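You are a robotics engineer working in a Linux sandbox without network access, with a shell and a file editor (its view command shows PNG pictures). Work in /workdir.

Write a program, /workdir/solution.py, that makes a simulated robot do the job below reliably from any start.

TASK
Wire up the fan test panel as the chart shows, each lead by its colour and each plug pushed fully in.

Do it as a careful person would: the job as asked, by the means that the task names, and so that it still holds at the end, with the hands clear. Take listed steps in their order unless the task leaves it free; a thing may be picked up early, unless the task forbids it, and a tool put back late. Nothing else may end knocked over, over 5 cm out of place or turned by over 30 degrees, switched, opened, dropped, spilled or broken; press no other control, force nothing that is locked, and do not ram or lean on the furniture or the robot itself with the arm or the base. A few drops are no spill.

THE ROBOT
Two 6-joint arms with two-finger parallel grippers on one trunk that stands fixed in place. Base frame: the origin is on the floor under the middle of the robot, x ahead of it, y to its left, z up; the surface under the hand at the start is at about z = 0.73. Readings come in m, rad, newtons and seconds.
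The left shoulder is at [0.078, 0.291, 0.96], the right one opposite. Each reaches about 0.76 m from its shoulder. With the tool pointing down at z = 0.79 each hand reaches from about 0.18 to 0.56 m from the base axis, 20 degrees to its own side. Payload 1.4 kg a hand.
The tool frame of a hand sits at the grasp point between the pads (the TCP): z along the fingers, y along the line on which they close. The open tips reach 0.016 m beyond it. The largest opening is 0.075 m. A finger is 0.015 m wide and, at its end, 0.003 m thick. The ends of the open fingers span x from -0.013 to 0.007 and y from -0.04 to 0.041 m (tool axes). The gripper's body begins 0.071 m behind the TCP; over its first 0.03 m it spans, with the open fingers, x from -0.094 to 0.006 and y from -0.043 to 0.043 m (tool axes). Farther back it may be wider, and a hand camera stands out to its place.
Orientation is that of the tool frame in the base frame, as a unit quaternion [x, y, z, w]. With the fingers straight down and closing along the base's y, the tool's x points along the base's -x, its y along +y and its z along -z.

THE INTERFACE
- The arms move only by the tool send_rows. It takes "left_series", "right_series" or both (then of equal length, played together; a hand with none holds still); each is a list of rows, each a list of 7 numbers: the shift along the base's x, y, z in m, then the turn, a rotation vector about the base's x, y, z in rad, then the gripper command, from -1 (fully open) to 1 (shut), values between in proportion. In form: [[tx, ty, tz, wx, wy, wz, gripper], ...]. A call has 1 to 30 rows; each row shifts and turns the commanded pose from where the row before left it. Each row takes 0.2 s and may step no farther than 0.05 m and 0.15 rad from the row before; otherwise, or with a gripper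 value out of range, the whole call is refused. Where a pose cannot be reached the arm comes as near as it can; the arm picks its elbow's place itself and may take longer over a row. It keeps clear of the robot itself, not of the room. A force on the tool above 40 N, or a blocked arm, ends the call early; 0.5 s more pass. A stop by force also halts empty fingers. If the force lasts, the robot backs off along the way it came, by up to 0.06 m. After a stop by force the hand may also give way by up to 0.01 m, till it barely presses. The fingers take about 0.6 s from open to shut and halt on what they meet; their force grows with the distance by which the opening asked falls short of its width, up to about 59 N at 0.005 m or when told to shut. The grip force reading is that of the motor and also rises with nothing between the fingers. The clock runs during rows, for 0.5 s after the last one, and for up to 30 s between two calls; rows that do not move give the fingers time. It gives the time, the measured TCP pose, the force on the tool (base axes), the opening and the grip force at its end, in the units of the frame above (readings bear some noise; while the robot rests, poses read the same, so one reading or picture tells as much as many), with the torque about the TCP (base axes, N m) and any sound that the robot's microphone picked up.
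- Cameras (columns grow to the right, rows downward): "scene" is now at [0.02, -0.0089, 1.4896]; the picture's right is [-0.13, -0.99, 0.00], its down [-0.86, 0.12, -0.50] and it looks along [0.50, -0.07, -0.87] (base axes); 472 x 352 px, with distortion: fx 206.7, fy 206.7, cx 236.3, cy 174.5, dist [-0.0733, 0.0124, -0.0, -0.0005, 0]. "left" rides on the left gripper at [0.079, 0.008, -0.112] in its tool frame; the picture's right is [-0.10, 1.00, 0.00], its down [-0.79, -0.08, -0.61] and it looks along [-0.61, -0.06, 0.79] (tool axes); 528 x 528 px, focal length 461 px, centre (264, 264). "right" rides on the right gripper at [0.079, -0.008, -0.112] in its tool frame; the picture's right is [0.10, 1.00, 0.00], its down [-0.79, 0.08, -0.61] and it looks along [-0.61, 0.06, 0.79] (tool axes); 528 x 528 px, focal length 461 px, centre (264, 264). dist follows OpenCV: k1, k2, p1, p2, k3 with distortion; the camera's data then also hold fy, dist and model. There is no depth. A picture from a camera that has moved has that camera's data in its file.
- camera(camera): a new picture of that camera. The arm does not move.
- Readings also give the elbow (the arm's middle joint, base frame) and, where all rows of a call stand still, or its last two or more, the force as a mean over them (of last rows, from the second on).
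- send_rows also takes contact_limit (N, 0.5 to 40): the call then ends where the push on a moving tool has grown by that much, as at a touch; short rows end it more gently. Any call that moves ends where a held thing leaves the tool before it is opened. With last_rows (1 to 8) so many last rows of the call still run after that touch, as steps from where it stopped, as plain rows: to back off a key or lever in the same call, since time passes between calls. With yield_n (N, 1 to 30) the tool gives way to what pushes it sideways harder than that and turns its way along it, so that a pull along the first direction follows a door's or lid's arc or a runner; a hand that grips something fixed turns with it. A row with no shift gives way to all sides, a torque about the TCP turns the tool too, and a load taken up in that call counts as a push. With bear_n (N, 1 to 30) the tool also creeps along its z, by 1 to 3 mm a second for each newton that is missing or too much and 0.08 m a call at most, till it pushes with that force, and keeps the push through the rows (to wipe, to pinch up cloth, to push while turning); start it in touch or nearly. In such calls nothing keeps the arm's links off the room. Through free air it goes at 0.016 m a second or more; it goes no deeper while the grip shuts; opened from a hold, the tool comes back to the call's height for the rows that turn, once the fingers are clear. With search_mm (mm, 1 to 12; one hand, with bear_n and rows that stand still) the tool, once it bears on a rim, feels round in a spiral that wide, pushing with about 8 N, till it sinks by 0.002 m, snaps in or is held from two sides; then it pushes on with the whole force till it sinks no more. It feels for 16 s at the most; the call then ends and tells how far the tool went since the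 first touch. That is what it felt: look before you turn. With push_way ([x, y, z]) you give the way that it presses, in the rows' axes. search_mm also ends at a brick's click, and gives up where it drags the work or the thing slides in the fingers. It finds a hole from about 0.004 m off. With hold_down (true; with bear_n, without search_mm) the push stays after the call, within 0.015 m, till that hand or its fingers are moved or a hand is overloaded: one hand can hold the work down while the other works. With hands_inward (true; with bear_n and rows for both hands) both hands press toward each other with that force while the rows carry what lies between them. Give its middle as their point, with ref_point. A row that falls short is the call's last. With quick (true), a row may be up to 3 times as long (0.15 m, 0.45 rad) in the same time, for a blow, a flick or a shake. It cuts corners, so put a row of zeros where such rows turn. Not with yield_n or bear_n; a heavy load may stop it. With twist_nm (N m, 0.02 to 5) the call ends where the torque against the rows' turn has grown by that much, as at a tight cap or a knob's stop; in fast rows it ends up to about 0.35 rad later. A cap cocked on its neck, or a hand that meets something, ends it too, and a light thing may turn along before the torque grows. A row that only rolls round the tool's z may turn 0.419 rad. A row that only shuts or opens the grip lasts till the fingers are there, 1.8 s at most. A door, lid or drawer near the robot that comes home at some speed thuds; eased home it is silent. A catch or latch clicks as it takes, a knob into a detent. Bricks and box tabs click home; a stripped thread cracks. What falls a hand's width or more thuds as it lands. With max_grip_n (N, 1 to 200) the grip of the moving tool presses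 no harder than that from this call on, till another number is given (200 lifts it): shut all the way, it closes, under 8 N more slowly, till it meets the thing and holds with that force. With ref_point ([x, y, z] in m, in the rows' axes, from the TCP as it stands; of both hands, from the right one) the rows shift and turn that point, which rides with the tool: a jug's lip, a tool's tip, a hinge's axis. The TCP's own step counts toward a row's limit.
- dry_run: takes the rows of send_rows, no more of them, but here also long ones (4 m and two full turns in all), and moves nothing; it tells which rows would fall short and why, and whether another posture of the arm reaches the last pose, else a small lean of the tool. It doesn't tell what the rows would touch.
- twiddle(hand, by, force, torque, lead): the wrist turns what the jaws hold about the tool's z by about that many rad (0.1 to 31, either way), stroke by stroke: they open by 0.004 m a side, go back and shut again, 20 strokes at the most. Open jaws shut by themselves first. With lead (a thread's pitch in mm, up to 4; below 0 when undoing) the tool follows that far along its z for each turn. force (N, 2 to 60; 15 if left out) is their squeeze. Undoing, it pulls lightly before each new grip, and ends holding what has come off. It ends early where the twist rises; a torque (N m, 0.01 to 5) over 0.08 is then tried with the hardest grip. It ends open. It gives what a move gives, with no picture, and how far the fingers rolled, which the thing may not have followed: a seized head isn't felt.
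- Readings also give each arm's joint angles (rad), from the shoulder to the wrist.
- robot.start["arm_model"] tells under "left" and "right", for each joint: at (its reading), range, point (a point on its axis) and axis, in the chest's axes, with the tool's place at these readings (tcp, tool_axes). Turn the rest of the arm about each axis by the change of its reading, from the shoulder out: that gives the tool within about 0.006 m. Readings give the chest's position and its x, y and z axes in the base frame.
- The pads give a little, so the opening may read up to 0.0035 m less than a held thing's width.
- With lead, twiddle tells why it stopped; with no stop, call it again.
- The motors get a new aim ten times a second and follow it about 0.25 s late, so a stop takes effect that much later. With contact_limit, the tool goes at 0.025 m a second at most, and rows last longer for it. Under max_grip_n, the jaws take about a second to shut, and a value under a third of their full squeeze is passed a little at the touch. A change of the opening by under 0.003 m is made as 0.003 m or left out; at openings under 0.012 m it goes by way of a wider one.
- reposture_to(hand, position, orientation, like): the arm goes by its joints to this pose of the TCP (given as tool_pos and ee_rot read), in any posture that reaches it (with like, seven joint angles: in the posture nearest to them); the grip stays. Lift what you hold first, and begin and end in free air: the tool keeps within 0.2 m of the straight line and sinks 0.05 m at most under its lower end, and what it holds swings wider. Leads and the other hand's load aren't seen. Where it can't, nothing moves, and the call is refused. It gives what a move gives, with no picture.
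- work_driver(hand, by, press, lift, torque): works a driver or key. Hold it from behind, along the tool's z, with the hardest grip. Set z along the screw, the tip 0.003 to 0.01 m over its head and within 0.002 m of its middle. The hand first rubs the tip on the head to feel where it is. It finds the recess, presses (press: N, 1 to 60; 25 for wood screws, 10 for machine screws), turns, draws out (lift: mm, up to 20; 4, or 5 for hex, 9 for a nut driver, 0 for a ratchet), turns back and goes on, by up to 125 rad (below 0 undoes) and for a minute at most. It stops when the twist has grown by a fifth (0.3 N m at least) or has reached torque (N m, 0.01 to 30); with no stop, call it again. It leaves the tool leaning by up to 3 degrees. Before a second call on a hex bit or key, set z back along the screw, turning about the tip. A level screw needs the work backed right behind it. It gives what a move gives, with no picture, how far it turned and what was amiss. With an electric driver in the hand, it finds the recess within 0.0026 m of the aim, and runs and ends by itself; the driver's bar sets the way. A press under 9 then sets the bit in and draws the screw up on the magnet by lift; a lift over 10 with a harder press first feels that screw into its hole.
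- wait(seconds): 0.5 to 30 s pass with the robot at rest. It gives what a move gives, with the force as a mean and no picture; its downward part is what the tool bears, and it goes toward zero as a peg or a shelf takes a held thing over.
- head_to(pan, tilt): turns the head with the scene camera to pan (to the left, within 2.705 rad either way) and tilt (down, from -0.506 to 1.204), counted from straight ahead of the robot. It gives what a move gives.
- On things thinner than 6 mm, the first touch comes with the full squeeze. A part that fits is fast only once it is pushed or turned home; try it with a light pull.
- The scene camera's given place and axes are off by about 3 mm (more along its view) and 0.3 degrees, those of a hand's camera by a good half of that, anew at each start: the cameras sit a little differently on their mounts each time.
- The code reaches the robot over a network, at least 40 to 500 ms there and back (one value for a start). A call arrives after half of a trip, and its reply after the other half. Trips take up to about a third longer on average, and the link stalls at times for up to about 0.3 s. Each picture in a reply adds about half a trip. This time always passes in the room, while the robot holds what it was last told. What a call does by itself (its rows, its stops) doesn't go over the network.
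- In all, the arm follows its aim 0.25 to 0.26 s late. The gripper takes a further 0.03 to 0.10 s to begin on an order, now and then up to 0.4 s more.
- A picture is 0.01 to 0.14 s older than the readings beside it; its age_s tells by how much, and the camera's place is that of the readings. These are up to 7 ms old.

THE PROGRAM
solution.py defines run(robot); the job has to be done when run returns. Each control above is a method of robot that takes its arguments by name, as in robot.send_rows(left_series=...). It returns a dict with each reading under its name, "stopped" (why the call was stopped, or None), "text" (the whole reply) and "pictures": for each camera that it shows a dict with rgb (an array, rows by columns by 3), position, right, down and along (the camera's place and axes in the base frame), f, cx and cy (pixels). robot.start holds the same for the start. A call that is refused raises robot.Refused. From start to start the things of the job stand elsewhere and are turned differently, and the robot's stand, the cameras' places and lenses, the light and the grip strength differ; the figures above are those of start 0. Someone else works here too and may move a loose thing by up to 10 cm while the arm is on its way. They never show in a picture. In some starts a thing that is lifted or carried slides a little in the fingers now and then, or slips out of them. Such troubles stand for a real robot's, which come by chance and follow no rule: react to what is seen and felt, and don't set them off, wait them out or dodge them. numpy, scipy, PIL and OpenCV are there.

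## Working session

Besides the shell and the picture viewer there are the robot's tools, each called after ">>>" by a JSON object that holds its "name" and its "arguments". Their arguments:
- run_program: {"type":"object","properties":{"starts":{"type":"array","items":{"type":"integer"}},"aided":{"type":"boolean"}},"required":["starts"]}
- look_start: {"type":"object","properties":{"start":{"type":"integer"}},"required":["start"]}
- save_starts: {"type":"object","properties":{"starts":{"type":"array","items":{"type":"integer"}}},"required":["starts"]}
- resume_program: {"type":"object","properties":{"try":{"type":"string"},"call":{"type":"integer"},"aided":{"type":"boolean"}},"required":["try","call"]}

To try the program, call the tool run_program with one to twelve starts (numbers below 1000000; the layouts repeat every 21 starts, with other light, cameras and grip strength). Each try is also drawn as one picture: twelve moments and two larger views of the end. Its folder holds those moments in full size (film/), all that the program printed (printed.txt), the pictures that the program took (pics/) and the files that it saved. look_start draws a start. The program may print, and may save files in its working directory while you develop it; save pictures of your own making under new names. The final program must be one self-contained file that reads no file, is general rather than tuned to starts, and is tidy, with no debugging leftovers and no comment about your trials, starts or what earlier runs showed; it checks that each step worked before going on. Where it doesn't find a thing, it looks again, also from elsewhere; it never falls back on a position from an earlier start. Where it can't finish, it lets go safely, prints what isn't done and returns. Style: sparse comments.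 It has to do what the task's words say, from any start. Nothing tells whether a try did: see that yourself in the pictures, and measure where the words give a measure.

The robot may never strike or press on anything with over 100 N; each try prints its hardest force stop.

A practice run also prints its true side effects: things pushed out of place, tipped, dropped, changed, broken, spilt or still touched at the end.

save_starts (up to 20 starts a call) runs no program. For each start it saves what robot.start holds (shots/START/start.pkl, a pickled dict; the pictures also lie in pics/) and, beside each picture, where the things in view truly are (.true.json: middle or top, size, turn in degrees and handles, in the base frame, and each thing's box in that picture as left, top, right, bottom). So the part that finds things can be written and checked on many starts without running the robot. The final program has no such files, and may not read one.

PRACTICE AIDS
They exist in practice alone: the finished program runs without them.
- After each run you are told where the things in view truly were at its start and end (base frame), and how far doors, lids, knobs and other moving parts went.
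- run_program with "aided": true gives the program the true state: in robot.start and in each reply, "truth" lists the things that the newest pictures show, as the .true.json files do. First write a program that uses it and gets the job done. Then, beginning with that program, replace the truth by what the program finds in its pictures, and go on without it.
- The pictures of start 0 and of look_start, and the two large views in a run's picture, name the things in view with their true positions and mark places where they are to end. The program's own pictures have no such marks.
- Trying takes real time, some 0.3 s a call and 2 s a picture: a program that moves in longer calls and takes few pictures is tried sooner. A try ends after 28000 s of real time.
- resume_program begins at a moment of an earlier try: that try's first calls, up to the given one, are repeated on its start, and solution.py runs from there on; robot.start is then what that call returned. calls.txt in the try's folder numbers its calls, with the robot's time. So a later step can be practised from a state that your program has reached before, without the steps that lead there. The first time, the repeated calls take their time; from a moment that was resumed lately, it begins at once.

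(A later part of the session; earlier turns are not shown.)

```bash
cd /workdir; cat > g2.py <<'EOF'
import pickle,numpy as np,cv2
from scipy.spatial.transform import Rotation as Rot
from scipy.optimize import least_squares
from scipy.ndimage import map_coordinates
log=pickle.load(open('runs/003_start0/log.pkl','rb'))
views=[];last=None
for l in log:
    if l[0]=='go': last=l[4]
    if l[0]=='cam' and l[1]!='scene': views.append((l[1],l[2]['pictures'][l[1]],last))
SY=np.array([.305,.265,.195,.155,.115,.075,.005,-.035,-.075,-.115,-.155,-.195,-.265,-.305])
X0=0.555
def Rc(c): return np.c_[c['right'],c['down'],c['along']]
def proj(R,p,c,X):
    q=(X-p)@R
    return q[...,:2]/q[...,2:]*c['f']+[c['cx']-.5,c['cy']-.5]
if __name__=='__main__':
  out=[]
  for h,c,r in views:
    ys,zs=np.meshgrid(np.arange(.38,-.38,-.0005),np.arange(.85,.70,-.0005))
    uv=proj(Rc(c),c['position'],c,np.stack([np.full_like(ys,X0),ys,zs],-1)).astype(np.float32)
    im=cv2.remap(c['rgb'],uv[...,0],uv[...,1],cv2.INTER_LINEAR)
    for y in SY: cv2.circle(im,(int((.38-y)*2000),int((.85-.77)*2000)),3,(255,0,0),-1)
    out.append(im[::,:,::-1])
  o=np.vstack([np.hstack([out[i][:,:760],out[j][:,760:]]) for i,j in [(0,10),(1,11),(2,12),(3,13),(6,14)]])
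  cv2.imwrite('v/a.png',o)
EOF
python3 g2.py
```

```text
(no output)
```

View /workdir/v/a.png

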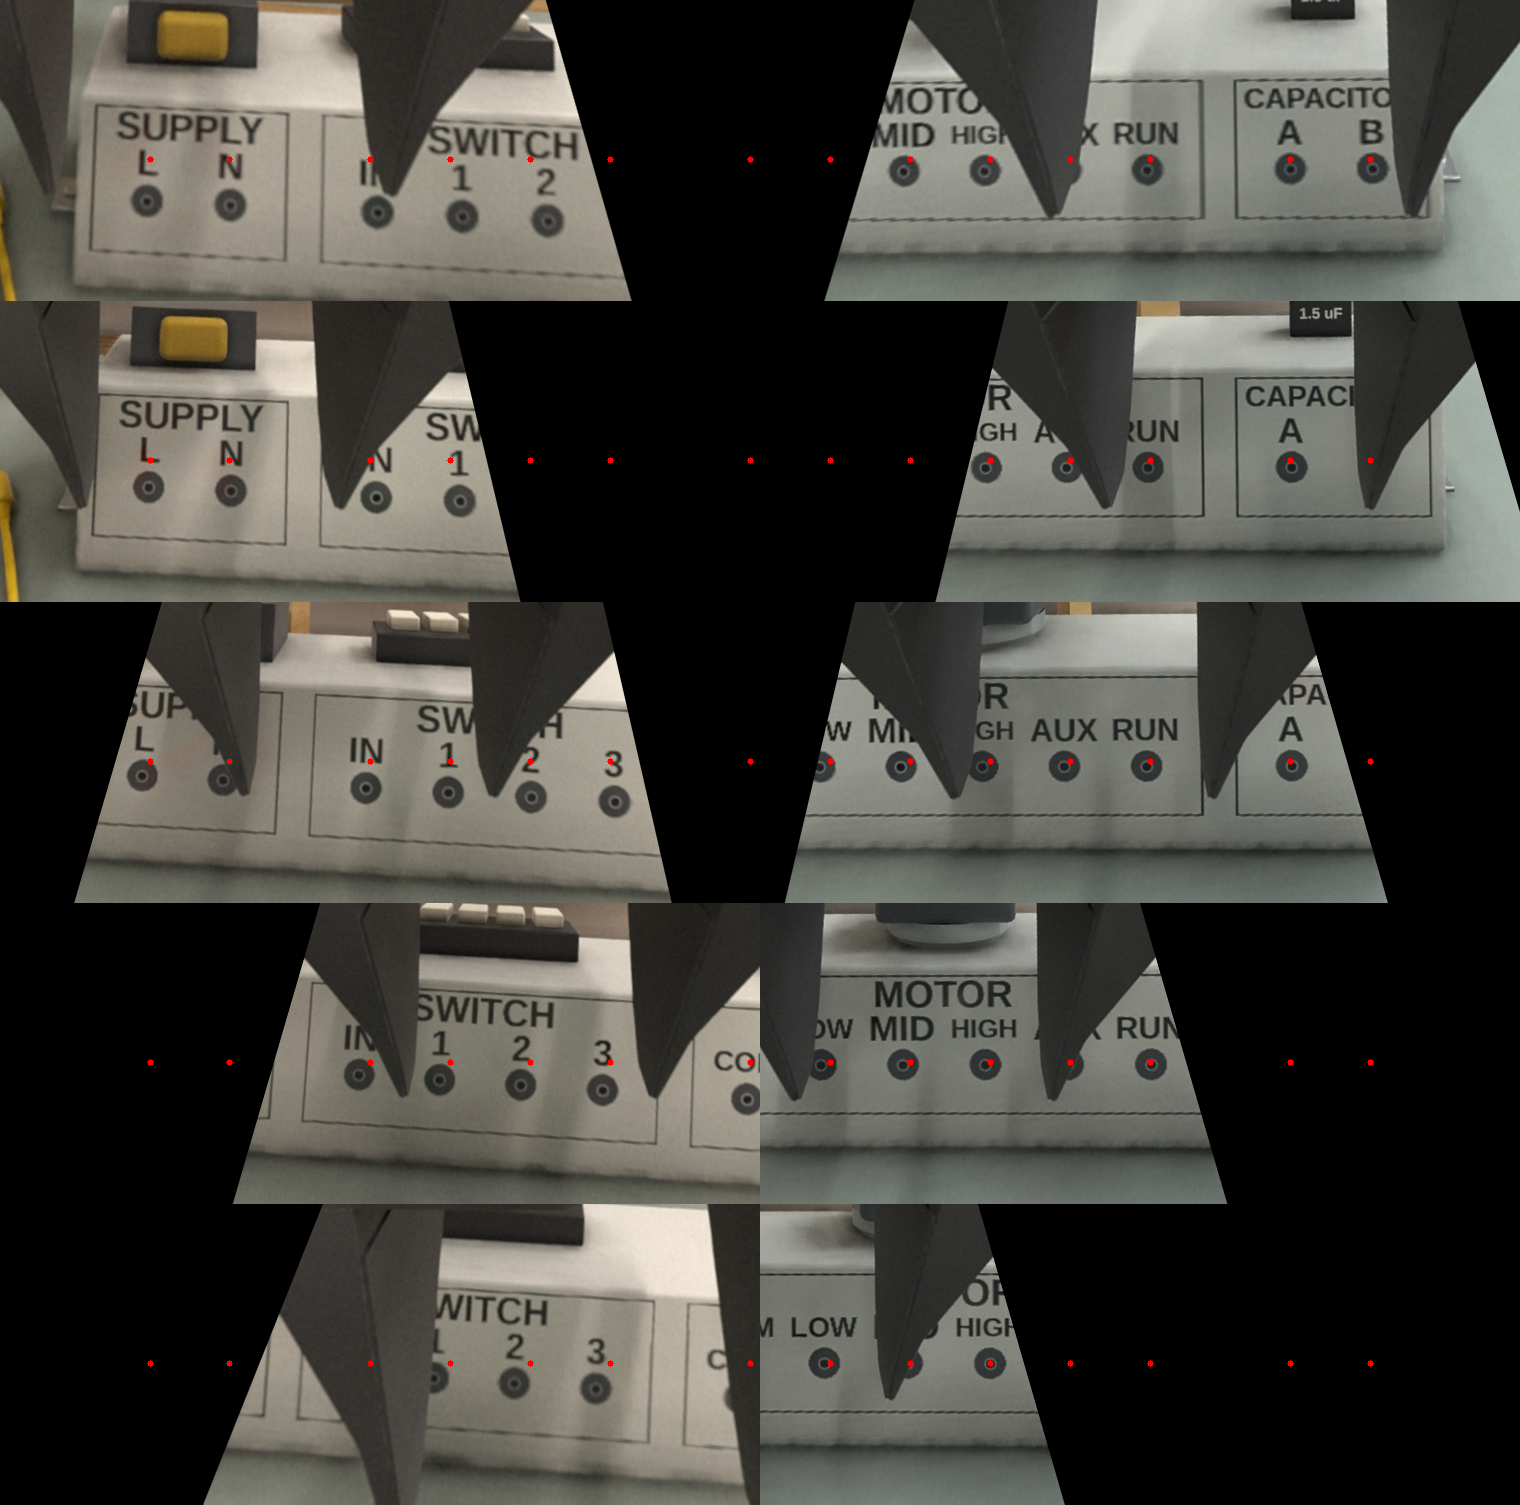

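```bash
cd /workdir; cat > kin.py <<'EOF'
import pickle,numpy as np
from scipy.spatial.transform import Rotation as Rot
J=[0,1,3,4,5,6]
class Kin:
    def __init__(s,m,chest=np.array([0,0,0.96])):
        s.at=np.array(m['at'])[J]; s.pt=np.array(m['point'])[J]+chest; s.ax=np.array(m['axis'])[J]
        s.ax/=np.linalg.norm(s.ax,axis=1)[:,None]
        s.tcp=np.array(m['tcp'])+chest; s.R=Rot.from_matrix(np.array(m['tool_axes']).T).as_matrix(); s.range=np.array(m['range'])[J]
    def fk(s,q,jac=False):
        R=np.eye(3); t=np.zeros(3); A=[];P=[]
        for i in range(6):
            A.append(R@s.ax[i]);P.append(R@s.pt[i]+t)
            r=Rot.from_rotvec(s.ax[i]*(q[i]-s.at[i])).as_matrix()
            t=t+R@(s.pt[i]-r@s.pt[i]); R=R@r
        p=R@s.tcp+t
        if jac:
            A=np.array(A);P=np.array(P)
            return p,R@s.R,np.r_[np.cross(A,p-P).T,A.T],A,P
        return p,R@s.R
    def ik(s,p,R,q):
        q=np.array(q,float)
        for _ in range(30):
            a,B,Jm,_,_=s.fk(q,True)
            e=np.r_[p-a,Rot.from_matrix(R@B.T).as_rotvec()]
            d=np.linalg.solve(Jm.T@Jm+1e-6*np.eye(6),Jm.T@e); q+=d*min(1,0.4/np.abs(d).max())
            if np.abs(e).max()<1e-7: break
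        return q
if __name__=='__main__':
    np.set_printoptions(suppress=True,linewidth=200,precision=2)
    st=pickle.load(open('shots/0/start.pkl','rb'))
    K={h:Kin(st['arm_model'][h]) for h in ('left','right')}
    log=pickle.load(open('runs/003_start0/log.pkl','rb'))
    prev={h:K[h].at for h in K}
    for l in log:
        if l[0]=='go':
            _,h,p,R,r=l
            q=np.array(r[h+'_joint angles'])[J]
            a,B=K[h].fk(q)
            qc=K[h].ik(np.array(p),R,q)
            qm=K[h].ik(np.array(r[h+'_tool_pos']),Rot.from_quat(r[h+'_ee_rot']).as_matrix(),q)
            print(h[0],'fk-read',(a-r[h+'_tool_pos'])*1000,'q',q,'move',qc-prev[h],'lag mrad',np.round((qm-qc)*1000,0),r[h+'_force'],r[h+'_gripper_width'])
            prev[h]=qc
EOF
python3 kin.py
```

```text
l fk-read [-0.01 -0.24 -0.22] q [-0.65  0.1   1.57  1.49  1.58 -0.65] move [-1.1  -0.03  0.05 -0.02  0.01 -1.1 ] lag mrad [ 3. -3.  9.  8.  4.  3.] [0.6, 0.2, -0.4] 0.075
r fk-read [-0.18  0.31 -0.02] q [-0.65  0.09  1.58  1.49  1.58 -0.65] move [-1.33 -0.    0.02 -0.02 -0.01 -1.32] lag mrad [  5. -12.  12.   4.  11.   5.] [-4.7, 4.3, -4.7] 0.075
l fk-read [ 0.23  0.53 -0.02] q [0.05 0.24 1.94 0.61 1.58 0.04] move [ 0.71  0.15  0.38 -0.88  0.02  0.71] lag mrad [ -4. -14.  -0.  11.  -5. -11.] [-2.5, 1.1, 0.7] 0.075
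l fk-read [-0.22 -0.06 -0.01] q [0.05 0.48 1.89 0.34 1.59 0.04] move [-0.01  0.25 -0.06 -0.27  0.   -0.01] lag mrad [  0. -16.  15.  12.  -1.  -2.] [-4.6, -0.3, 0.9] 0.075
l fk-read [0.15 0.02 0.31] q [0.25 0.53 1.82 0.36 1.67 0.22] move [ 0.2   0.04 -0.07  0.04  0.08  0.18] lag mrad [ -4.  -9.   8.  -6.  -6. -11.] [-3.9, 1.6, 0.3] 0.075
l fk-read [0.42 0.4  0.53] q [0.43 0.62 1.67 0.45 1.74 0.39] move [ 0.18  0.09 -0.16  0.09  0.07  0.17] lag mrad [ -3. -14.  14.  -6.  -5. -10.] [-4.3, 3.1, 0.3] 0.075
l fk-read [ 0.72 -0.11  0.56] q [0.59 0.76 1.41 0.59 1.8  0.53] move [ 0.16  0.15 -0.26  0.14  0.06  0.15] lag mrad [ -2. -18.  14.  -2.  -7. -12.] [-5.3, 3.6, 1.1] 0.075
l fk-read [-0.56 -0.47 -0.15] q [0.72 0.99 0.98 0.83 1.84 0.66] move [ 0.13  0.23 -0.43  0.23  0.04  0.13] lag mrad [ -3. -19.  19.  -5.  -8. -13.] [-6.2, 7.0, 0.1] 0.075
l fk-read [ 0.23  0.1  -0.13] q [0.5  0.63 1.49 0.88 1.66 0.49] move [-0.23 -0.4   0.53  0.06 -0.2  -0.19] lag mrad [ 7. 18. -7. -8.  9.  6.] [5.9, -4.0, -0.5] 0.075
l fk-read [ 0.32 -0.39 -0.1 ] q [0.5  0.62 1.49 0.88 1.66 0.49] move [ 0.  0. -0.  0.  0.  0.] lag mrad [  5.  11.   2. -13.   5.   5.] [3.6, -2.4, 0.2] 0.038
l fk-read [ 0.12 -0.81  0.43] q [0.5  0.62 1.49 0.88 1.66 0.49] move [ 0.  0. -0.  0.  0.  0.] lag mrad [  4.  11.   3. -12.   4.   6.] [4.2, -1.6, -0.1] 0.0129
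l fk-read [-0.02 -0.2   0.13] q [0.5  0.62 1.49 0.88 1.66 0.49] move [ 0.  0. -0.  0.  0.  0.] lag mrad [ 4. 11.  1. -4.  3.  6.] [1.9, 0.0, -0.5] 0.0
l fk-read [ 0.02  0.06 -0.44] q [-0.65  0.08  1.59  1.47  1.57 -0.65] move [-1.15 -0.51  0.07  0.59 -0.08 -1.14] lag mrad [  2. -16.  27. -13.  -4.   2.] [-3.4, -4.2, -3.1] 0.0749
r fk-read [-0.05 -0.07  0.11] q [0.13 0.25 1.93 0.62 1.61 0.12] move [ 0.8   0.17  0.37 -0.88  0.05  0.79] lag mrad [-12. -13.   4.  21. -14. -13.] [-3.3, -0.7, 0.4] 0.075
r fk-read [0.64 0.02 0.7 ] q [0.13 0.49 1.87 0.35 1.62 0.12] move [-0.02  0.24 -0.06 -0.27  0.   -0.02] lag mrad [  4. -12.   9.  14.  -1.   5.] [-6.7, -0.8, 1.0] 0.075
r fk-read [-0.1   0.01 -0.05] q [0.32 0.55 1.78 0.39 1.7  0.29] move [ 0.19  0.06 -0.1   0.06  0.08  0.18] lag mrad [ -4. -14.  11.   0.  -5.  -5.] [-4.4, -1.9, 0.0] 0.075
r fk-read [-0.11 -0.34 -0.02] q [0.49 0.67 1.58 0.5  1.77 0.45] move [ 0.17  0.11 -0.19  0.11  0.07  0.16] lag mrad [ -4. -11.  10.  -1.  -8.  -5.] [-5.9, -3.7, -0.3] 0.075
r fk-read [ 0.56 -0.46  0.72] q [0.64 0.84 1.26 0.67 1.82 0.59] move [ 0.15  0.17 -0.31  0.17  0.05  0.14] lag mrad [ -2. -13.  10.  -2.  -8.  -5.] [-5.6, -4.9, -0.2] 0.075
```

```bash
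cd /workdir; cat > pan.py <<'EOF'
import numpy as np,cv2,itertools
from scipy.spatial.transform import Rotation as Rot
from scipy.optimize import least_squares
from scipy.ndimage import map_coordinates, gaussian_filter, gaussian_filter1d, maximum_filter
SY=np.array([.305,.265,.195,.155,.115,.075,.005,-.035,-.075,-.115,-.155,-.195,-.265,-.305])
SZ=0.04
GROUPS=[(0,1),(2,5),(6,11),(12,13)]
MARG=0.028; TOP=SZ+0.044; BOT=SZ-0.024; DISC=0.0077
def rv(w): return Rot.from_rotvec(w).as_matrix()
class View:
    def __init__(s,pic,R,p):
        s.rgb=pic['rgb']; s.f=pic['f']; s.c=np.array([pic['cx'],pic['cy']])-0.5; s.R=R; s.p=p
        s.grey=s.rgb.astype(np.float32).mean(2)
    def proj(s,X):
        q=(X-s.p)@s.R
        return q[...,:2]/np.maximum(q[...,2:],1e-3)*s.f+s.c
    def sample(s,X,im=None):
        uv=s.proj(X)
        return map_coordinates(s.grey if im is None else im,[uv[...,1],uv[...,0]],order=1,cval=np.nan)
    def hit(s,uv,axis,val):
        d=np.concatenate([(uv-s.c)/s.f,np.ones(uv.shape[:-1]+(1,))],-1)@s.R.T
        return s.p+d*((val-s.p[axis])/d[...,axis])[...,None]
def face(y,z):
    y,z=np.broadcast_arrays(y,z); return np.stack([np.zeros_like(y,float),y,z],-1)
def disc_peaks(v,span=0.07):
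    ys=np.arange(-.40,.40,.001); zs=np.arange(SZ-span,SZ+span,.001)
    im=v.sample(face(ys[None],zs[:,None])); ok=np.isfinite(im); im=np.log(np.nan_to_num(im,nan=1)+5).astype(np.float32)
    r=np.hypot(*np.mgrid[-11:12,-11:12]); T=np.clip(r-7.2,0,1).astype(np.float32); M=(r<11.5).astype(np.float32)
    n=cv2.matchTemplate(im,T,cv2.TM_CCOEFF_NORMED,mask=M); n=np.nan_to_num(n,nan=0,posinf=0,neginf=0)
    k=(1-T)/(1-T).sum()-T*M/(T*M).sum()
    con=-cv2.filter2D(im,-1,k)[11:-11,11:-11]
    n[(con<0.25)|(cv2.erode(ok.astype(np.uint8),np.ones((19,19)))[11:-11,11:-11]==0)]=0
    i,j=np.nonzero((n==maximum_filter(n,15))&(n>0.72))
    return np.c_[ys[j+11],zs[i+11]],n[i,j]
def coarse(v):
    P,_=disc_peaks(v); best=None
    Z=P[:,0]+1j*P[:,1]
    for i,j in itertools.combinations(range(len(P)),2):
        for a,b in itertools.permutations(range(14),2):
            s=(SY[a]-SY[b])/(Z[i]-Z[j])
            if abs(abs(s)-1)>.15 or abs(np.angle(s))>.2: continue
            W=(Z-Z[i])*s+SY[a]; sh=abs(SY[a]+1j*SZ-Z[i])
            if sh>.06: continue
            D=abs(W[:,None]-SY[None]); m=D.min(1)<.004
            sc=m.sum()-((abs(W.imag)<.004)&~m).sum()-sh/.06-D.min(1)[m].mean()*100
            if best is None or sc>best[0]: best=sc,P[m],D.argmin(1)[m]
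    return best
def solve(v,pts,lines,R0,p0,sr=0.05,sp=0.01):
    def res(x):
        R=rv(x[:3])@R0; p=p0+x[3:]
        pr=lambda X:(lambda q:q[:,:2]/q[:,2:]*v.f+v.c)((X-p)@R)
        r=[x[:3]/sr,x[3:]/sp]
        if len(pts[0]): r.append((pr(pts[0])-pts[1]).ravel()/0.15)
        if lines is not None and len(lines[0]): r.append(((pr(lines[0])-lines[1])*lines[2]).sum(1)/0.3)
        return np.concatenate(r)
    o=least_squares(res,np.zeros(6),loss='cauchy',f_scale=2.0) if lines is not None else least_squares(res,np.zeros(6))
    v.R=rv(o.x[:3])@R0; v.p=p0+o.x[3:]
    return o
def discs(v):
    X=[];U=[];RR=[]
    a=np.linspace(0,2*np.pi,32,endpoint=False); r=np.arange(.0048,.0108,.0002)
    for y in SY:
        pr=v.sample(face(y+np.cos(a)[:,None]*r,SZ+np.sin(a)[:,None]*r))
        if not np.isfinite(pr).all(): continue
        g=gaussian_filter1d(pr,2,axis=1,order=1,mode='nearest'); k=g[:,1:-1].argmax(1)+1; i=np.arange(32)
        e=r[k]+.0002*(g[i,k-1]-g[i,k+1])/(2*(g[i,k-1]-2*g[i,k]+g[i,k+1])-1e-9)
        good=pr[:,-1]>1.3*pr[:,0]
        A=np.c_[np.cos(a),np.sin(a),np.ones(32)]
        for t in (.0012,.0006,.0004):
            if good.sum()<24: break
            c=np.linalg.lstsq(A[good],e[good],rcond=None)[0]; good&=abs(A@c-e)<t
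        if good.sum()<24 or abs(c[2]-DISC)>.0007: continue
        X.append([0,y,SZ]); U.append(v.proj(np.array([0,y+c[0],SZ+c[1]]))); RR.append(c[2])
    v.radii=RR
    return np.array(X),np.array(U)
def frame_pts():
    X=[];N=[]
    for a,b in GROUPS:
        for y in np.arange(SY[b]-MARG+.006,SY[a]+MARG-.004,.008):
            for z in (TOP,BOT): X.append([0,y,z]);N.append([0,0,1])
        for z in np.arange(BOT+.006,TOP-.004,.008):
            for y in (SY[a]+MARG,SY[b]-MARG): X.append([0,y,z]);N.append([0,1,0])
    return np.array(X),np.array(N,float)
def ridges(v,span):
    X,N=frame_pts(); T=np.cross(N,[1,0,0]); t=np.arange(-span-.002,span+.00201,.0002)
    pr=v.sample(X[:,None,None]+N[:,None,None]*t[None,:,None,None]+T[:,None,None]*np.linspace(-.003,.003,7)[None,None,:,None]).mean(2)
    ok=np.isfinite(pr).all(1); X,N,T,pr=X[ok],N[ok],T[ok],np.log(gaussian_filter1d(pr[ok],1.5,axis=1)+5)
    d=np.minimum(pr[:,:-16],pr[:,16:])-pr[:,8:-8]; k=d[:,1:-1].argmax(1)+1; i=np.arange(len(k))
    s=d[i,k]; k=k+8
    for _ in range(2): k=k+np.argmin([pr[i,k-1],pr[i,k],pr[i,k+1]],0)-1
    e=t[k]+.0002*(pr[i,k-1]-pr[i,k+1])/(2*(pr[i,k-1]-2*pr[i,k]+pr[i,k+1])+1e-9)
    ok=s>0.08; X,N,T,e=X[ok],N[ok],T[ok],e[ok]
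    U=v.proj(X+N*e[:,None]); d=v.proj(X+N*e[:,None]+T*.001)-U; n=np.c_[-d[:,1],d[:,0]]; n/=np.linalg.norm(n,axis=1)[:,None]
    return X,U,n,N
def register(v):
    R0,p0=v.R,v.p
    b=coarse(v)
    if b is None: return None
    solve(v,(face(SY[b[2]],SZ),v.proj(face(*b[1].T))),None,R0,p0)
    R0,p0=v.R,v.p
    for span in (.003,.002,.001):
        D=discs(v); L=ridges(v,span); o=solve(v,D,L,v.R,v.p)
    return D,L,o
EOF
cat > g3.py <<'EOF'
from pan import *
import pan
from g2 import views,Rc
np.set_printoptions(suppress=True,linewidth=200,precision=2)
O=np.array([0.555,0,0.73])
for h,c,r in views:
    v=View(c,Rc(c),c['position']-O); R0,p0=v.R,v.p
    res=register(v)
    if res is None: print('none'); continue
    D,L,o=res
    H=v.hit(L[1],0,0); e=((H-L[0])*L[3]).sum(1)*1000
    top=L[0][:,2]==TOP; bot=L[0][:,2]==BOT; ver=L[3][:,1]==1
    sg=np.array([1 if min(abs(SY+MARG-y))<1e-6 else -1 for y in L[0][:,1]])
    dR=v.R@R0.T; tcp=np.array(r[h+'_tool_pos'])-O
    print(h[0],len(D[0]),len(L[0]),'rot',np.degrees(Rot.from_matrix(dR).as_rotvec()),'cam',(v.p-p0)*1000,'tcp',(v.p+dR@(tcp-p0)-tcp)*1000,'top %.2f bot %.2f ver %.2f'%(np.median(e[top]),np.median(e[bot]),np.median((e*sg)[ver]) if ver.any() else 0),'rms',np.std(v.proj(D[0])-D[1]).round(2),np.round(np.mean(v.radii)*1000,2))
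EOF
python3 g3.py
```

```text
l 5 65 rot [-2.31 -2.58  0.52] cam [0.51 6.4  2.01] tcp [3.99 4.42 7.53] top -0.02 bot -0.08 ver -0.05 rms 0.9 7.47
l 4 51 rot [-0.9  -3.87  2.42] cam [-7.21 -6.64 -0.7 ] tcp [-2.53 -2.61  7.48] top -0.09 bot 0.01 ver -0.32 rms 0.62 7.54
l 5 62 rot [-2.52 -1.34  0.91] cam [ 1.75 -0.11  4.6 ] tcp [ 3.46 -1.1   7.82] top -0.04 bot -0.01 ver -1.37 rms 0.27 7.56
l 5 58 rot [-3.08 -1.17  0.82] cam [0.46 0.59 4.14] tcp [ 1.94 -1.25  7.14] top -0.08 bot -0.02 ver -0.01 rms 1.37 7.5
l 4 62 rot [-3.31 -0.43  0.98] cam [ 0.84 -2.56  5.35] tcp [ 1.49 -4.32  6.84] top -0.02 bot -0.04 ver -1.33 rms 0.28 7.56
l 3 56 rot [-3.7   0.6   0.65] cam [ 2.52 -1.5   5.43] tcp [ 1.93 -4.59  4.91] top -0.02 bot -0.01 ver -0.07 rms 0.41 7.55
l 3 60 rot [-3.18 -0.7   0.78] cam [ 3.43 -0.49  3.09] tcp [ 4.72 -4.45  4.8 ] top -0.01 bot -0.03 ver -1.41 rms 0.15 7.48
l 4 62 rot [-2.43 -1.87  1.66] cam [-3.84 -6.6   1.3 ] tcp [-0.53 -7.75  4.83] top -0.11 bot -0.07 ver -0.22 rms 0.74 7.46
l 5 63 rot [-2.68 -1.82  1.35] cam [-3.49 -3.95  1.25] tcp [-0.28 -6.05  4.76] top -0.05 bot -0.01 ver -0.04 rms 0.89 7.47
l 5 69 rot [-2.96 -1.12  1.07] cam [ 0.81 -2.2   2.41] tcp [ 2.83 -5.33  4.76] top -0.03 bot -0.07 ver -1.54 rms 0.19 7.49
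r 5 63 rot [0.87 0.39 0.69] cam [ 6.12 -7.13  2.31] tcp [ 5.45 -4.59  1.71] top -0.04 bot -0.07 ver -0.06 rms 0.85 7.6
r 2 52 rot [ 0.65 -1.53  0.91] cam [-2.58 -3.29 -2.87] tcp [-0.91 -0.65  0.4 ] top -0.02 bot -0.05 ver -0.02 rms 1.81 7.63
r 5 50 rot [0.5  0.31 0.59] cam [ 4.06 -5.91  0.89] tcp [ 3.59 -4.1   0.32] top -0.05 bot -0.04 ver -0.03 rms 1.28 7.64
r 4 52 rot [0.8  1.05 1.07] cam [ 6.64 -7.99  1.51] tcp [ 5.19 -4.85 -0.51] top -0.04 bot -0.01 ver -0.01 rms 0.75 7.65
r 3 50 rot [ 0.5  -0.36  0.91] cam [ 0.43 -7.26 -2.57] tcp [ 0.71 -4.77 -1.74] top -0.02 bot -0.02 ver -0.00 rms 1.59 7.67
```

```bash
cd /workdir; sed -i 's/MARG=0.028/MARG=0.0266/' pan.py; cat > g4.py <<'EOF'
from pan import *
import pan
from g2 import views,Rc
np.set_printoptions(suppress=True,linewidth=200,precision=2)
O=np.array([0.555,0,0.73])
data=[]
for h,c,r in views:
    v=View(c,Rc(c),c['position']-O); R0,p0=v.R,v.p
    D,L,o=register(v); data.append((v,D,L,R0,p0,h,r))
def res(x):
    r=[]
    for k,(v,D,L,*_) in enumerate(data):
        y=x[6+6*k:12+6*k]; R=rv(y[:3])@v.R; p=v.p+y[3:]
        pr=lambda X:(lambda q:q[:,:2]/q[:,2:]*v.f+v.c)((X-p)@R)
        X=L[0].copy(); hor=L[3][:,2]==1
        sg=np.array([1 if min(abs(SY+MARG-y))<1e-6 else -1 for y in X[:,1]])
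        X[hor&(X[:,2]>SZ),2]+=x[0]; X[hor&(X[:,2]<SZ),2]+=x[1]; X[~hor,1]+=sg[~hor]*x[2]
        r+=[(pr(D[0]+[x[3],0,0])-D[1]).ravel()/.1,((pr(X)-L[1])*L[2]).sum(1)/.2]
    r.append(x[3:6]/[.001,1e-3,1e-3])
    return np.concatenate(r)
o=least_squares(res,np.zeros(6+6*len(data)),loss='cauchy',f_scale=2,x_scale=1e-3)
print(o.x[:4]*1000, np.sqrt(np.diag(np.linalg.inv(o.jac.T@o.jac)))[:4]*1000,np.median(abs(o.fun)))
for k,(v,D,L,R0,p0,h,r) in enumerate(data):
    y=o.x[6+6*k:12+6*k]; R=rv(y[:3])@v.R; p=v.p+y[3:]
    dR=R@R0.T; tcp=np.array(r[h+'_tool_pos'])-O
    print(h[0],'rot',np.degrees(Rot.from_matrix(dR).as_rotvec()),'cam',(p-p0)*1000,'tcp',(p+dR@(tcp-p0)-tcp)*1000)
EOF
python3 g4.py
```

```text
[-0.89  0.16 -0.01 -0.05] [0.04 0.06 0.01 0.06] 0.3391139665595109
l rot [-1.91 -3.64  1.05] cam [-2.95  1.16 -2.91] tcp [1.93 0.79 4.67]
l rot [-2.01 -3.42  0.76] cam [-2.05  1.45 -1.88] tcp [1.99 0.72 5.55]
l rot [-2.57 -3.19  0.82] cam [-2.37  0.21 -1.91] tcp [ 1.34 -0.91  5.25]
l rot [-2.93 -2.62  1.  ] cam [-2.35 -2.11 -1.22] tcp [ 0.76 -3.31  4.78]
l rot [-3.42 -2.19  0.8 ] cam [-2.99 -1.8  -0.98] tcp [-0.43 -3.93  4.2 ]
l rot [-3.41 -1.86  1.05] cam [-4.48 -3.55 -2.21] tcp [-2.15 -5.28  2.27]
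l rot [-2.85 -2.54  1.15] cam [-3.97 -3.21 -3.32] tcp [ 0.36 -5.88  1.5 ]
l rot [-2.75 -2.67  1.24] cam [-4.84 -4.31 -3.48] tcp [-0.29 -6.65  1.54]
l rot [-2.79 -2.65  1.2 ] cam [-4.68 -3.8  -3.52] tcp [-0.15 -6.31  1.47]
l rot [-2.92 -2.63  1.11] cam [-4.55 -2.54 -3.59] tcp [-0.07 -5.45  1.35]
r rot [ 0.75 -0.49  0.53] cam [ 4.2 -4.8 -2.5] tcp [ 4.77 -2.73 -1.43]
r rot [ 0.75 -0.22  1.03] cam [ 5.54 -4.57 -1.71] tcp [ 5.64 -1.55 -1.15]
r rot [ 0.62 -0.16  0.76] cam [ 5.29 -6.09 -2.29] tcp [ 5.34 -3.77 -1.86]
r rot [0.54 0.08 0.71] cam [ 5.61 -6.41 -2.58] tcp [ 5.39 -4.32 -2.67]
r rot [0.48 0.15 0.87] cam [ 5.34 -7.26 -3.38] tcp [ 5.01 -4.88 -3.62]
```

```bash
cd /workdir; sed -i 's/TOP=SZ+0.044; BOT=SZ-0.024; DISC=0.0077/TOP=SZ+0.0431; BOT=SZ-0.0238; DISC=0.0075/' pan.py; cat > solution.py <<'EOF'
import numpy as np, pickle, time
from scipy.spatial.transform import Rotation as Rot

def tool_rot(yaw, pitch, roll=0):
    down = np.array([[-1,0,0],[0,1,0],[0,0,-1.]])
    return Rot.from_euler('ZXY', [yaw,roll,-pitch],degrees=True).as_matrix() @ down

def run(robot):
    log=[('start',robot.start)]
    last=robot.start
    H=('left','right')
    cmd={h:[np.array(last[h+'_tool_pos']), Rot.from_quat(last[h+'_ee_rot']).as_matrix()] for h in H}
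    def go(T,g=1,still=0):
        D={h:(np.array(p)-cmd[h][0],Rot.from_matrix(R@cmd[h][1].T).as_rotvec()) for h,(p,R) in T.items()}
        n=max(int(max(1,np.ceil(np.linalg.norm(d)/.045),np.ceil(np.linalg.norm(w)/0.14))) for d,w in D.values())
        t=time.time()
        r=robot.send_rows(**{h+'_series':[list(d/n)+list(w/n)+[g]]*n+[[0]*6+[g]]*still for h,(d,w) in D.items()})
        for h,(p,R) in T.items(): cmd[h]=[np.array(p),R]
        if r['stopped']: print(r['stopped'])
        log.append(('go',{h:(np.array(p),R) for h,(p,R) in T.items()},r,time.time()-t))
        return r
    def cam(c):
        r=robot.camera(camera=c); log.append(('cam',c,r))
        return r
    def both(p,yaw,pitch,roll=0,g=1):
        return go({'left':(p,tool_rot(yaw,pitch,roll)),'right':([p[0],-p[1],p[2]],tool_rot(-yaw,pitch,-roll))},g)
    both([0.25,0.46,1.02],0,0,g=-1)
    log.append(('head',robot.head_to(pan=0.0,tilt=0.9))); cam('scene')
    for k,(p,y,a,ro) in enumerate([([0.38,0.26,0.90],0,30,0),([0.38,0.16,0.95],0,10,0),([0.44,0.33,0.86],-40,15,0),([0.40,0.17,0.84],35,20,0),([0.30,0.25,0.88],0,25,10),([0.46,0.2,0.82],0,25,0)]):
        both(p,y,a,ro,g=-1 if k<1 else 1); cam('left'); cam('right')
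    rng=np.random.default_rng(0)
    p0=np.array([0.46,0.2,0.82])
    for k in range(16):
        d=rng.normal(size=3)*[.002,.004,.008,.004][k%4]
        both(p0+d,rng.normal()*.7,25+rng.normal()*.7,rng.normal()*.7)
        if k%4==3: cam('left'); cam('right')
    for k in range(3):
        r=robot.wait(seconds=1); log.append(('wait',r))
    for h,s in (('left',1),('right',-1)):
        o='right' if s>0 else 'left'
        go({o:([0.25,-s*0.46,1.0],tool_rot(0,0))})
        for p,y,a in [([0.42,0.05,0.88],-20,20),([0.47,-0.08,0.83],0,25),([0.36,-0.05,0.9],-10,20)]:
            go({h:([p[0],s*p[1],p[2]],tool_rot(s*y,a))}); cam(h)
    pickle.dump(log,open('log.pkl','wb'))
EOF
```

```text
(no output)
```

>>> {"name": "run_program", "arguments": {"starts": [0,2,10]}}

```text
start 0: the program ran to its end; ended at 62 s after 62 calls; force stops 0; side effects: none; picture: runs/004_start0/film.png
truly, at the start (base frame, m): yellow test lead middle [0.463, 0.369, 0.733]; yellow test plug middle [0.562, 0.457, 0.736], turned -59.0 degrees; yellow test plug middle [0.597, 0.399, 0.736], turned -59.0 degrees; red test lead middle [0.346, 0.304, 0.734]; red test plug middle [0.471, 0.32, 0.738], turned 105.0 degrees; red test plug middle [0.464, 0.263, 0.736], turned 65.0 degrees; green test lead middle [0.36, 0.2, 0.733]; green test plug middle [0.493, 0.172, 0.736], turned -112.0 degrees; green test plug middle [0.467, 0.123, 0.736], turned -112.0 degrees; black test lead middle [0.347, 0.0, 0.733]; black test plug middle [0.476, 0.041, 0.736], turned -87.0 degrees; black test plug middle [0.479, -0.027, 0.736], turned -87.0 degrees; white test lead middle [0.299, -0.183, 0.734]; white test plug middle [0.421, -0.092, 0.736], turned -62.0 degrees; white test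 plug middle [0.408, -0.162, 0.737], turned -56.0 degrees; blue test lead middle [0.265, -0.274, 0.734]
truly, at the end (base frame, m): yellow test lead middle [0.463, 0.369, 0.733]; yellow test plug middle [0.562, 0.457, 0.736], turned -59.0 degrees; red test lead middle [0.346, 0.304, 0.734]; red test plug middle [0.471, 0.32, 0.738], turned 105.0 degrees; red test plug middle [0.464, 0.263, 0.736], turned 65.0 degrees; green test lead middle [0.36, 0.2, 0.733]; green test plug middle [0.493, 0.172, 0.736], turned -112.0 degrees; green test plug middle [0.467, 0.123, 0.736], turned -112.0 degrees; black test lead middle [0.347, 0.0, 0.733]; black test plug middle [0.476, 0.041, 0.736], turned -87.0 degrees; black test plug middle [0.479, -0.027, 0.736], turned -87.0 degrees; white test lead middle [0.299, -0.183, 0.734]; white test plug middle [0.421, -0.092, 0.736], turned -62.0 degrees; white test plug middle [0.408, -0.162, 0.737], turned -56.0 degrees; blue test lead middle [0.265, -0.274, 0.734]; blue test plug middle [0.375, -0.215, 0.736], turned -81.0 degrees

start 2: the program ran to its end; ended at 74 s after 62 calls; force stops 0; side effects: none; picture: runs/004_start2/film.png
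truly, at the start (base frame, m): yellow test lead middle [0.346, 0.46, 0.733]; yellow test plug middle [0.48, 0.452, 0.736], turned -108.0 degrees; yellow test plug middle [0.46, 0.387, 0.736], turned -108.0 degrees; red test lead middle [0.316, 0.264, 0.733]; red test plug middle [0.449, 0.288, 0.736], turned -94.0 degrees; red test plug middle [0.444, 0.22, 0.736], turned -94.0 degrees; green test lead middle [0.266, 0.125, 0.734]; green test plug middle [0.401, 0.137, 0.736], turned -100.0 degrees; green test plug middle [0.39, 0.07, 0.736], turned -102.0 degrees; black test lead middle [0.347, 0.082, 0.733]; black test plug middle [0.482, 0.069, 0.736], turned -110.0 degrees; black test plug middle [0.458, 0.006, 0.736], turned -110.0 degrees; white test lead middle [0.35, -0.074, 0.733]; white test plug middle [0.479, -0.033, 0.736], turned -87.0 degrees; white test plug middle [0.482, -0.101, 0.736], turned -87.0 degrees; blue test lead middle [0.3, -0.278, 0.733]
truly, at the end (base frame, m): yellow test lead middle [0.346, 0.46, 0.733]; yellow test plug middle [0.48, 0.452, 0.736], turned -108.0 degrees; yellow test plug middle [0.46, 0.387, 0.736], turned -108.0 degrees; red test lead middle [0.316, 0.264, 0.733]; red test plug middle [0.449, 0.288, 0.736], turned -94.0 degrees; red test plug middle [0.444, 0.22, 0.736], turned -94.0 degrees; green test lead middle [0.266, 0.125, 0.734]; green test plug middle [0.401, 0.137, 0.736], turned -100.0 degrees; green test plug middle [0.39, 0.07, 0.736], turned -102.0 degrees; black test lead middle [0.347, 0.082, 0.733]; black test plug middle [0.482, 0.069, 0.736], turned -110.0 degrees; black test plug middle [0.458, 0.006, 0.736], turned -110.0 degrees; white test lead middle [0.35, -0.074, 0.733]; white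 test plug middle [0.479, -0.033, 0.736], turned -87.0 degrees; white test plug middle [0.482, -0.101, 0.736], turned -87.0 degrees; blue test lead middle [0.3, -0.278, 0.733]

start 10: the program ran to its end; ended at 67 s after 62 calls; force stops 0; side effects: none; picture: runs/004_start10/film.png
truly, at the start (base frame, m): yellow test lead middle [0.308, 0.44, 0.733]; yellow test plug middle [0.443, 0.441, 0.736], turned -104.0 degrees; yellow test plug middle [0.426, 0.375, 0.736], turned -104.0 degrees; red test lead middle [0.317, 0.209, 0.733]; red test plug middle [0.403, 0.313, 0.736], turned -54.0 degrees; red test plug middle [0.442, 0.258, 0.736], turned -54.0 degrees; green test lead middle [0.292, 0.136, 0.734]; green test plug middle [0.419, 0.183, 0.737], turned -82.0 degrees; green test plug middle [0.426, 0.116, 0.736], turned -85.0 degrees; black test lead middle [0.275, -0.049, 0.734]; black test plug middle [0.385, -0.001, 0.736], turned -93.0 degrees; black test plug middle [0.423, -0.071, 0.736], turned -86.0 degrees; white test lead middle [0.254, -0.065, 0.733]; white test plug middle [0.386, -0.037, 0.736], turned -92.0 degrees; white test plug middle [0.383, -0.105, 0.736], turned -92.0 degrees; blue test lead middle [0.275, -0.162, 0.733]
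truly, at the end (base frame, m): yellow test lead middle [0.308, 0.44, 0.733]; yellow test plug middle [0.443, 0.441, 0.736], turned -104.0 degrees; yellow test plug middle [0.426, 0.375, 0.736], turned -104.0 degrees; red test lead middle [0.317, 0.209, 0.733]; red test plug middle [0.403, 0.313, 0.736], turned -54.0 degrees; red test plug middle [0.442, 0.258, 0.736], turned -54.0 degrees; green test lead middle [0.292, 0.136, 0.734]; green test plug middle [0.419, 0.183, 0.737], turned -82.0 degrees; green test plug middle [0.426, 0.116, 0.736], turned -85.0 degrees; black test lead middle [0.275, -0.049, 0.734]; black test plug middle [0.385, -0.001, 0.736], turned -93.0 degrees; black test plug middle [0.423, -0.071, 0.736], turned -86.0 degrees; white test lead middle [0.254, -0.065, 0.733]; white test plug middle [0.386, -0.037, 0.736], turned -92.0 degrees; white test plug middle [0.383, -0.105, 0.736], turned -92.0 degrees; blue test lead middle [0.275, -0.162, 0.733]
```

```bash
cd /workdir; ls runs/
```

```text
002_start1
003_start0
004_start0
004_start10
004_start2
```

```bash
cd /workdir; cat > g5.py <<'EOF'
from pan import *
from kin import *
import sys
np.set_printoptions(suppress=True,linewidth=200,precision=2)
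def Rc(c): return np.c_[c['right'],c['down'],c['along']]
def rect(c,x0,ys,zs):
    K=np.array([[c['f'],0,c['cx']-.5],[0,c['fy'],c['cy']-.5],[0,0,1]])
    Y,Z=np.meshgrid(ys,zs); X=np.stack([np.full_like(Y,x0),Y,Z],-1).reshape(-1,3)
    uv=cv2.projectPoints((X-c['position'])@Rc(c),np.zeros(3),np.zeros(3),K,c['dist'])[0].reshape(Y.shape+(2,)).astype(np.float32)
    return cv2.remap(c['rgb'],uv[...,0],uv[...,1],cv2.INTER_CUBIC)
def top(c,z0,xs,ys):
    K=np.array([[c['f'],0,c['cx']-.5],[0,c['fy'],c['cy']-.5],[0,0,1]])
    Y,Xx=np.meshgrid(ys,xs); X=np.stack([Xx,Y,np.full_like(Y,z0)],-1).reshape(-1,3)
    uv=cv2.projectPoints((X-c['position'])@Rc(c),np.zeros(3),np.zeros(3),K,c['dist'])[0].reshape(Y.shape+(2,)).astype(np.float32)
    return cv2.remap(c['rgb'],uv[...,0],uv[...,1],cv2.INTER_CUBIC)
if __name__=='__main__':
  for s in (0,2,10):
    log=pickle.load(open(f'runs/004_start{s}/log.pkl','rb'))
    print(s,sum(l[3] for l in log if l[0]=='go'))
  o=[]
  for s in range(20):
    c=pickle.load(open(f'shots/{s}/start.pkl','rb'))['pictures']['scene']
    im=top(c,0.77,np.arange(.70,.45,-.002),np.arange(.5,-.45,-.002)); 
    for x in (.5,.55,.6): im[int((.70-x)/.002),::4]=(255,0,0)
    im[::4,250]=(255,0,0); cv2.putText(im,str(s),(5,20),0,.6,(255,255,0))
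    o.append(im[:,:,::-1])
  o.append(o[0]*0)
  cv2.imwrite('v/a.png',np.vstack([np.hstack(o[i:i+3]) for i in range(0,21,3)]))
EOF
python3 g5.py; ls -la --time-style=full-iso runs/004*/log.pkl
```

```text
0 151.2861783504486
2 184.76844215393066
10 154.84354496002197
-rw-r--r-- 1 agent agent 24511314 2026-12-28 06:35:53.322805623 +0000 runs/004_start0/log.pkl
-rw-r--r-- 1 agent agent 24511179 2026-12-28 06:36:04.558805119 +0000 runs/004_start10/log.pkl
-rw-r--r-- 1 agent agent 24510890 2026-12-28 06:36:39.474803551 +0000 runs/004_start2/log.pkl
```

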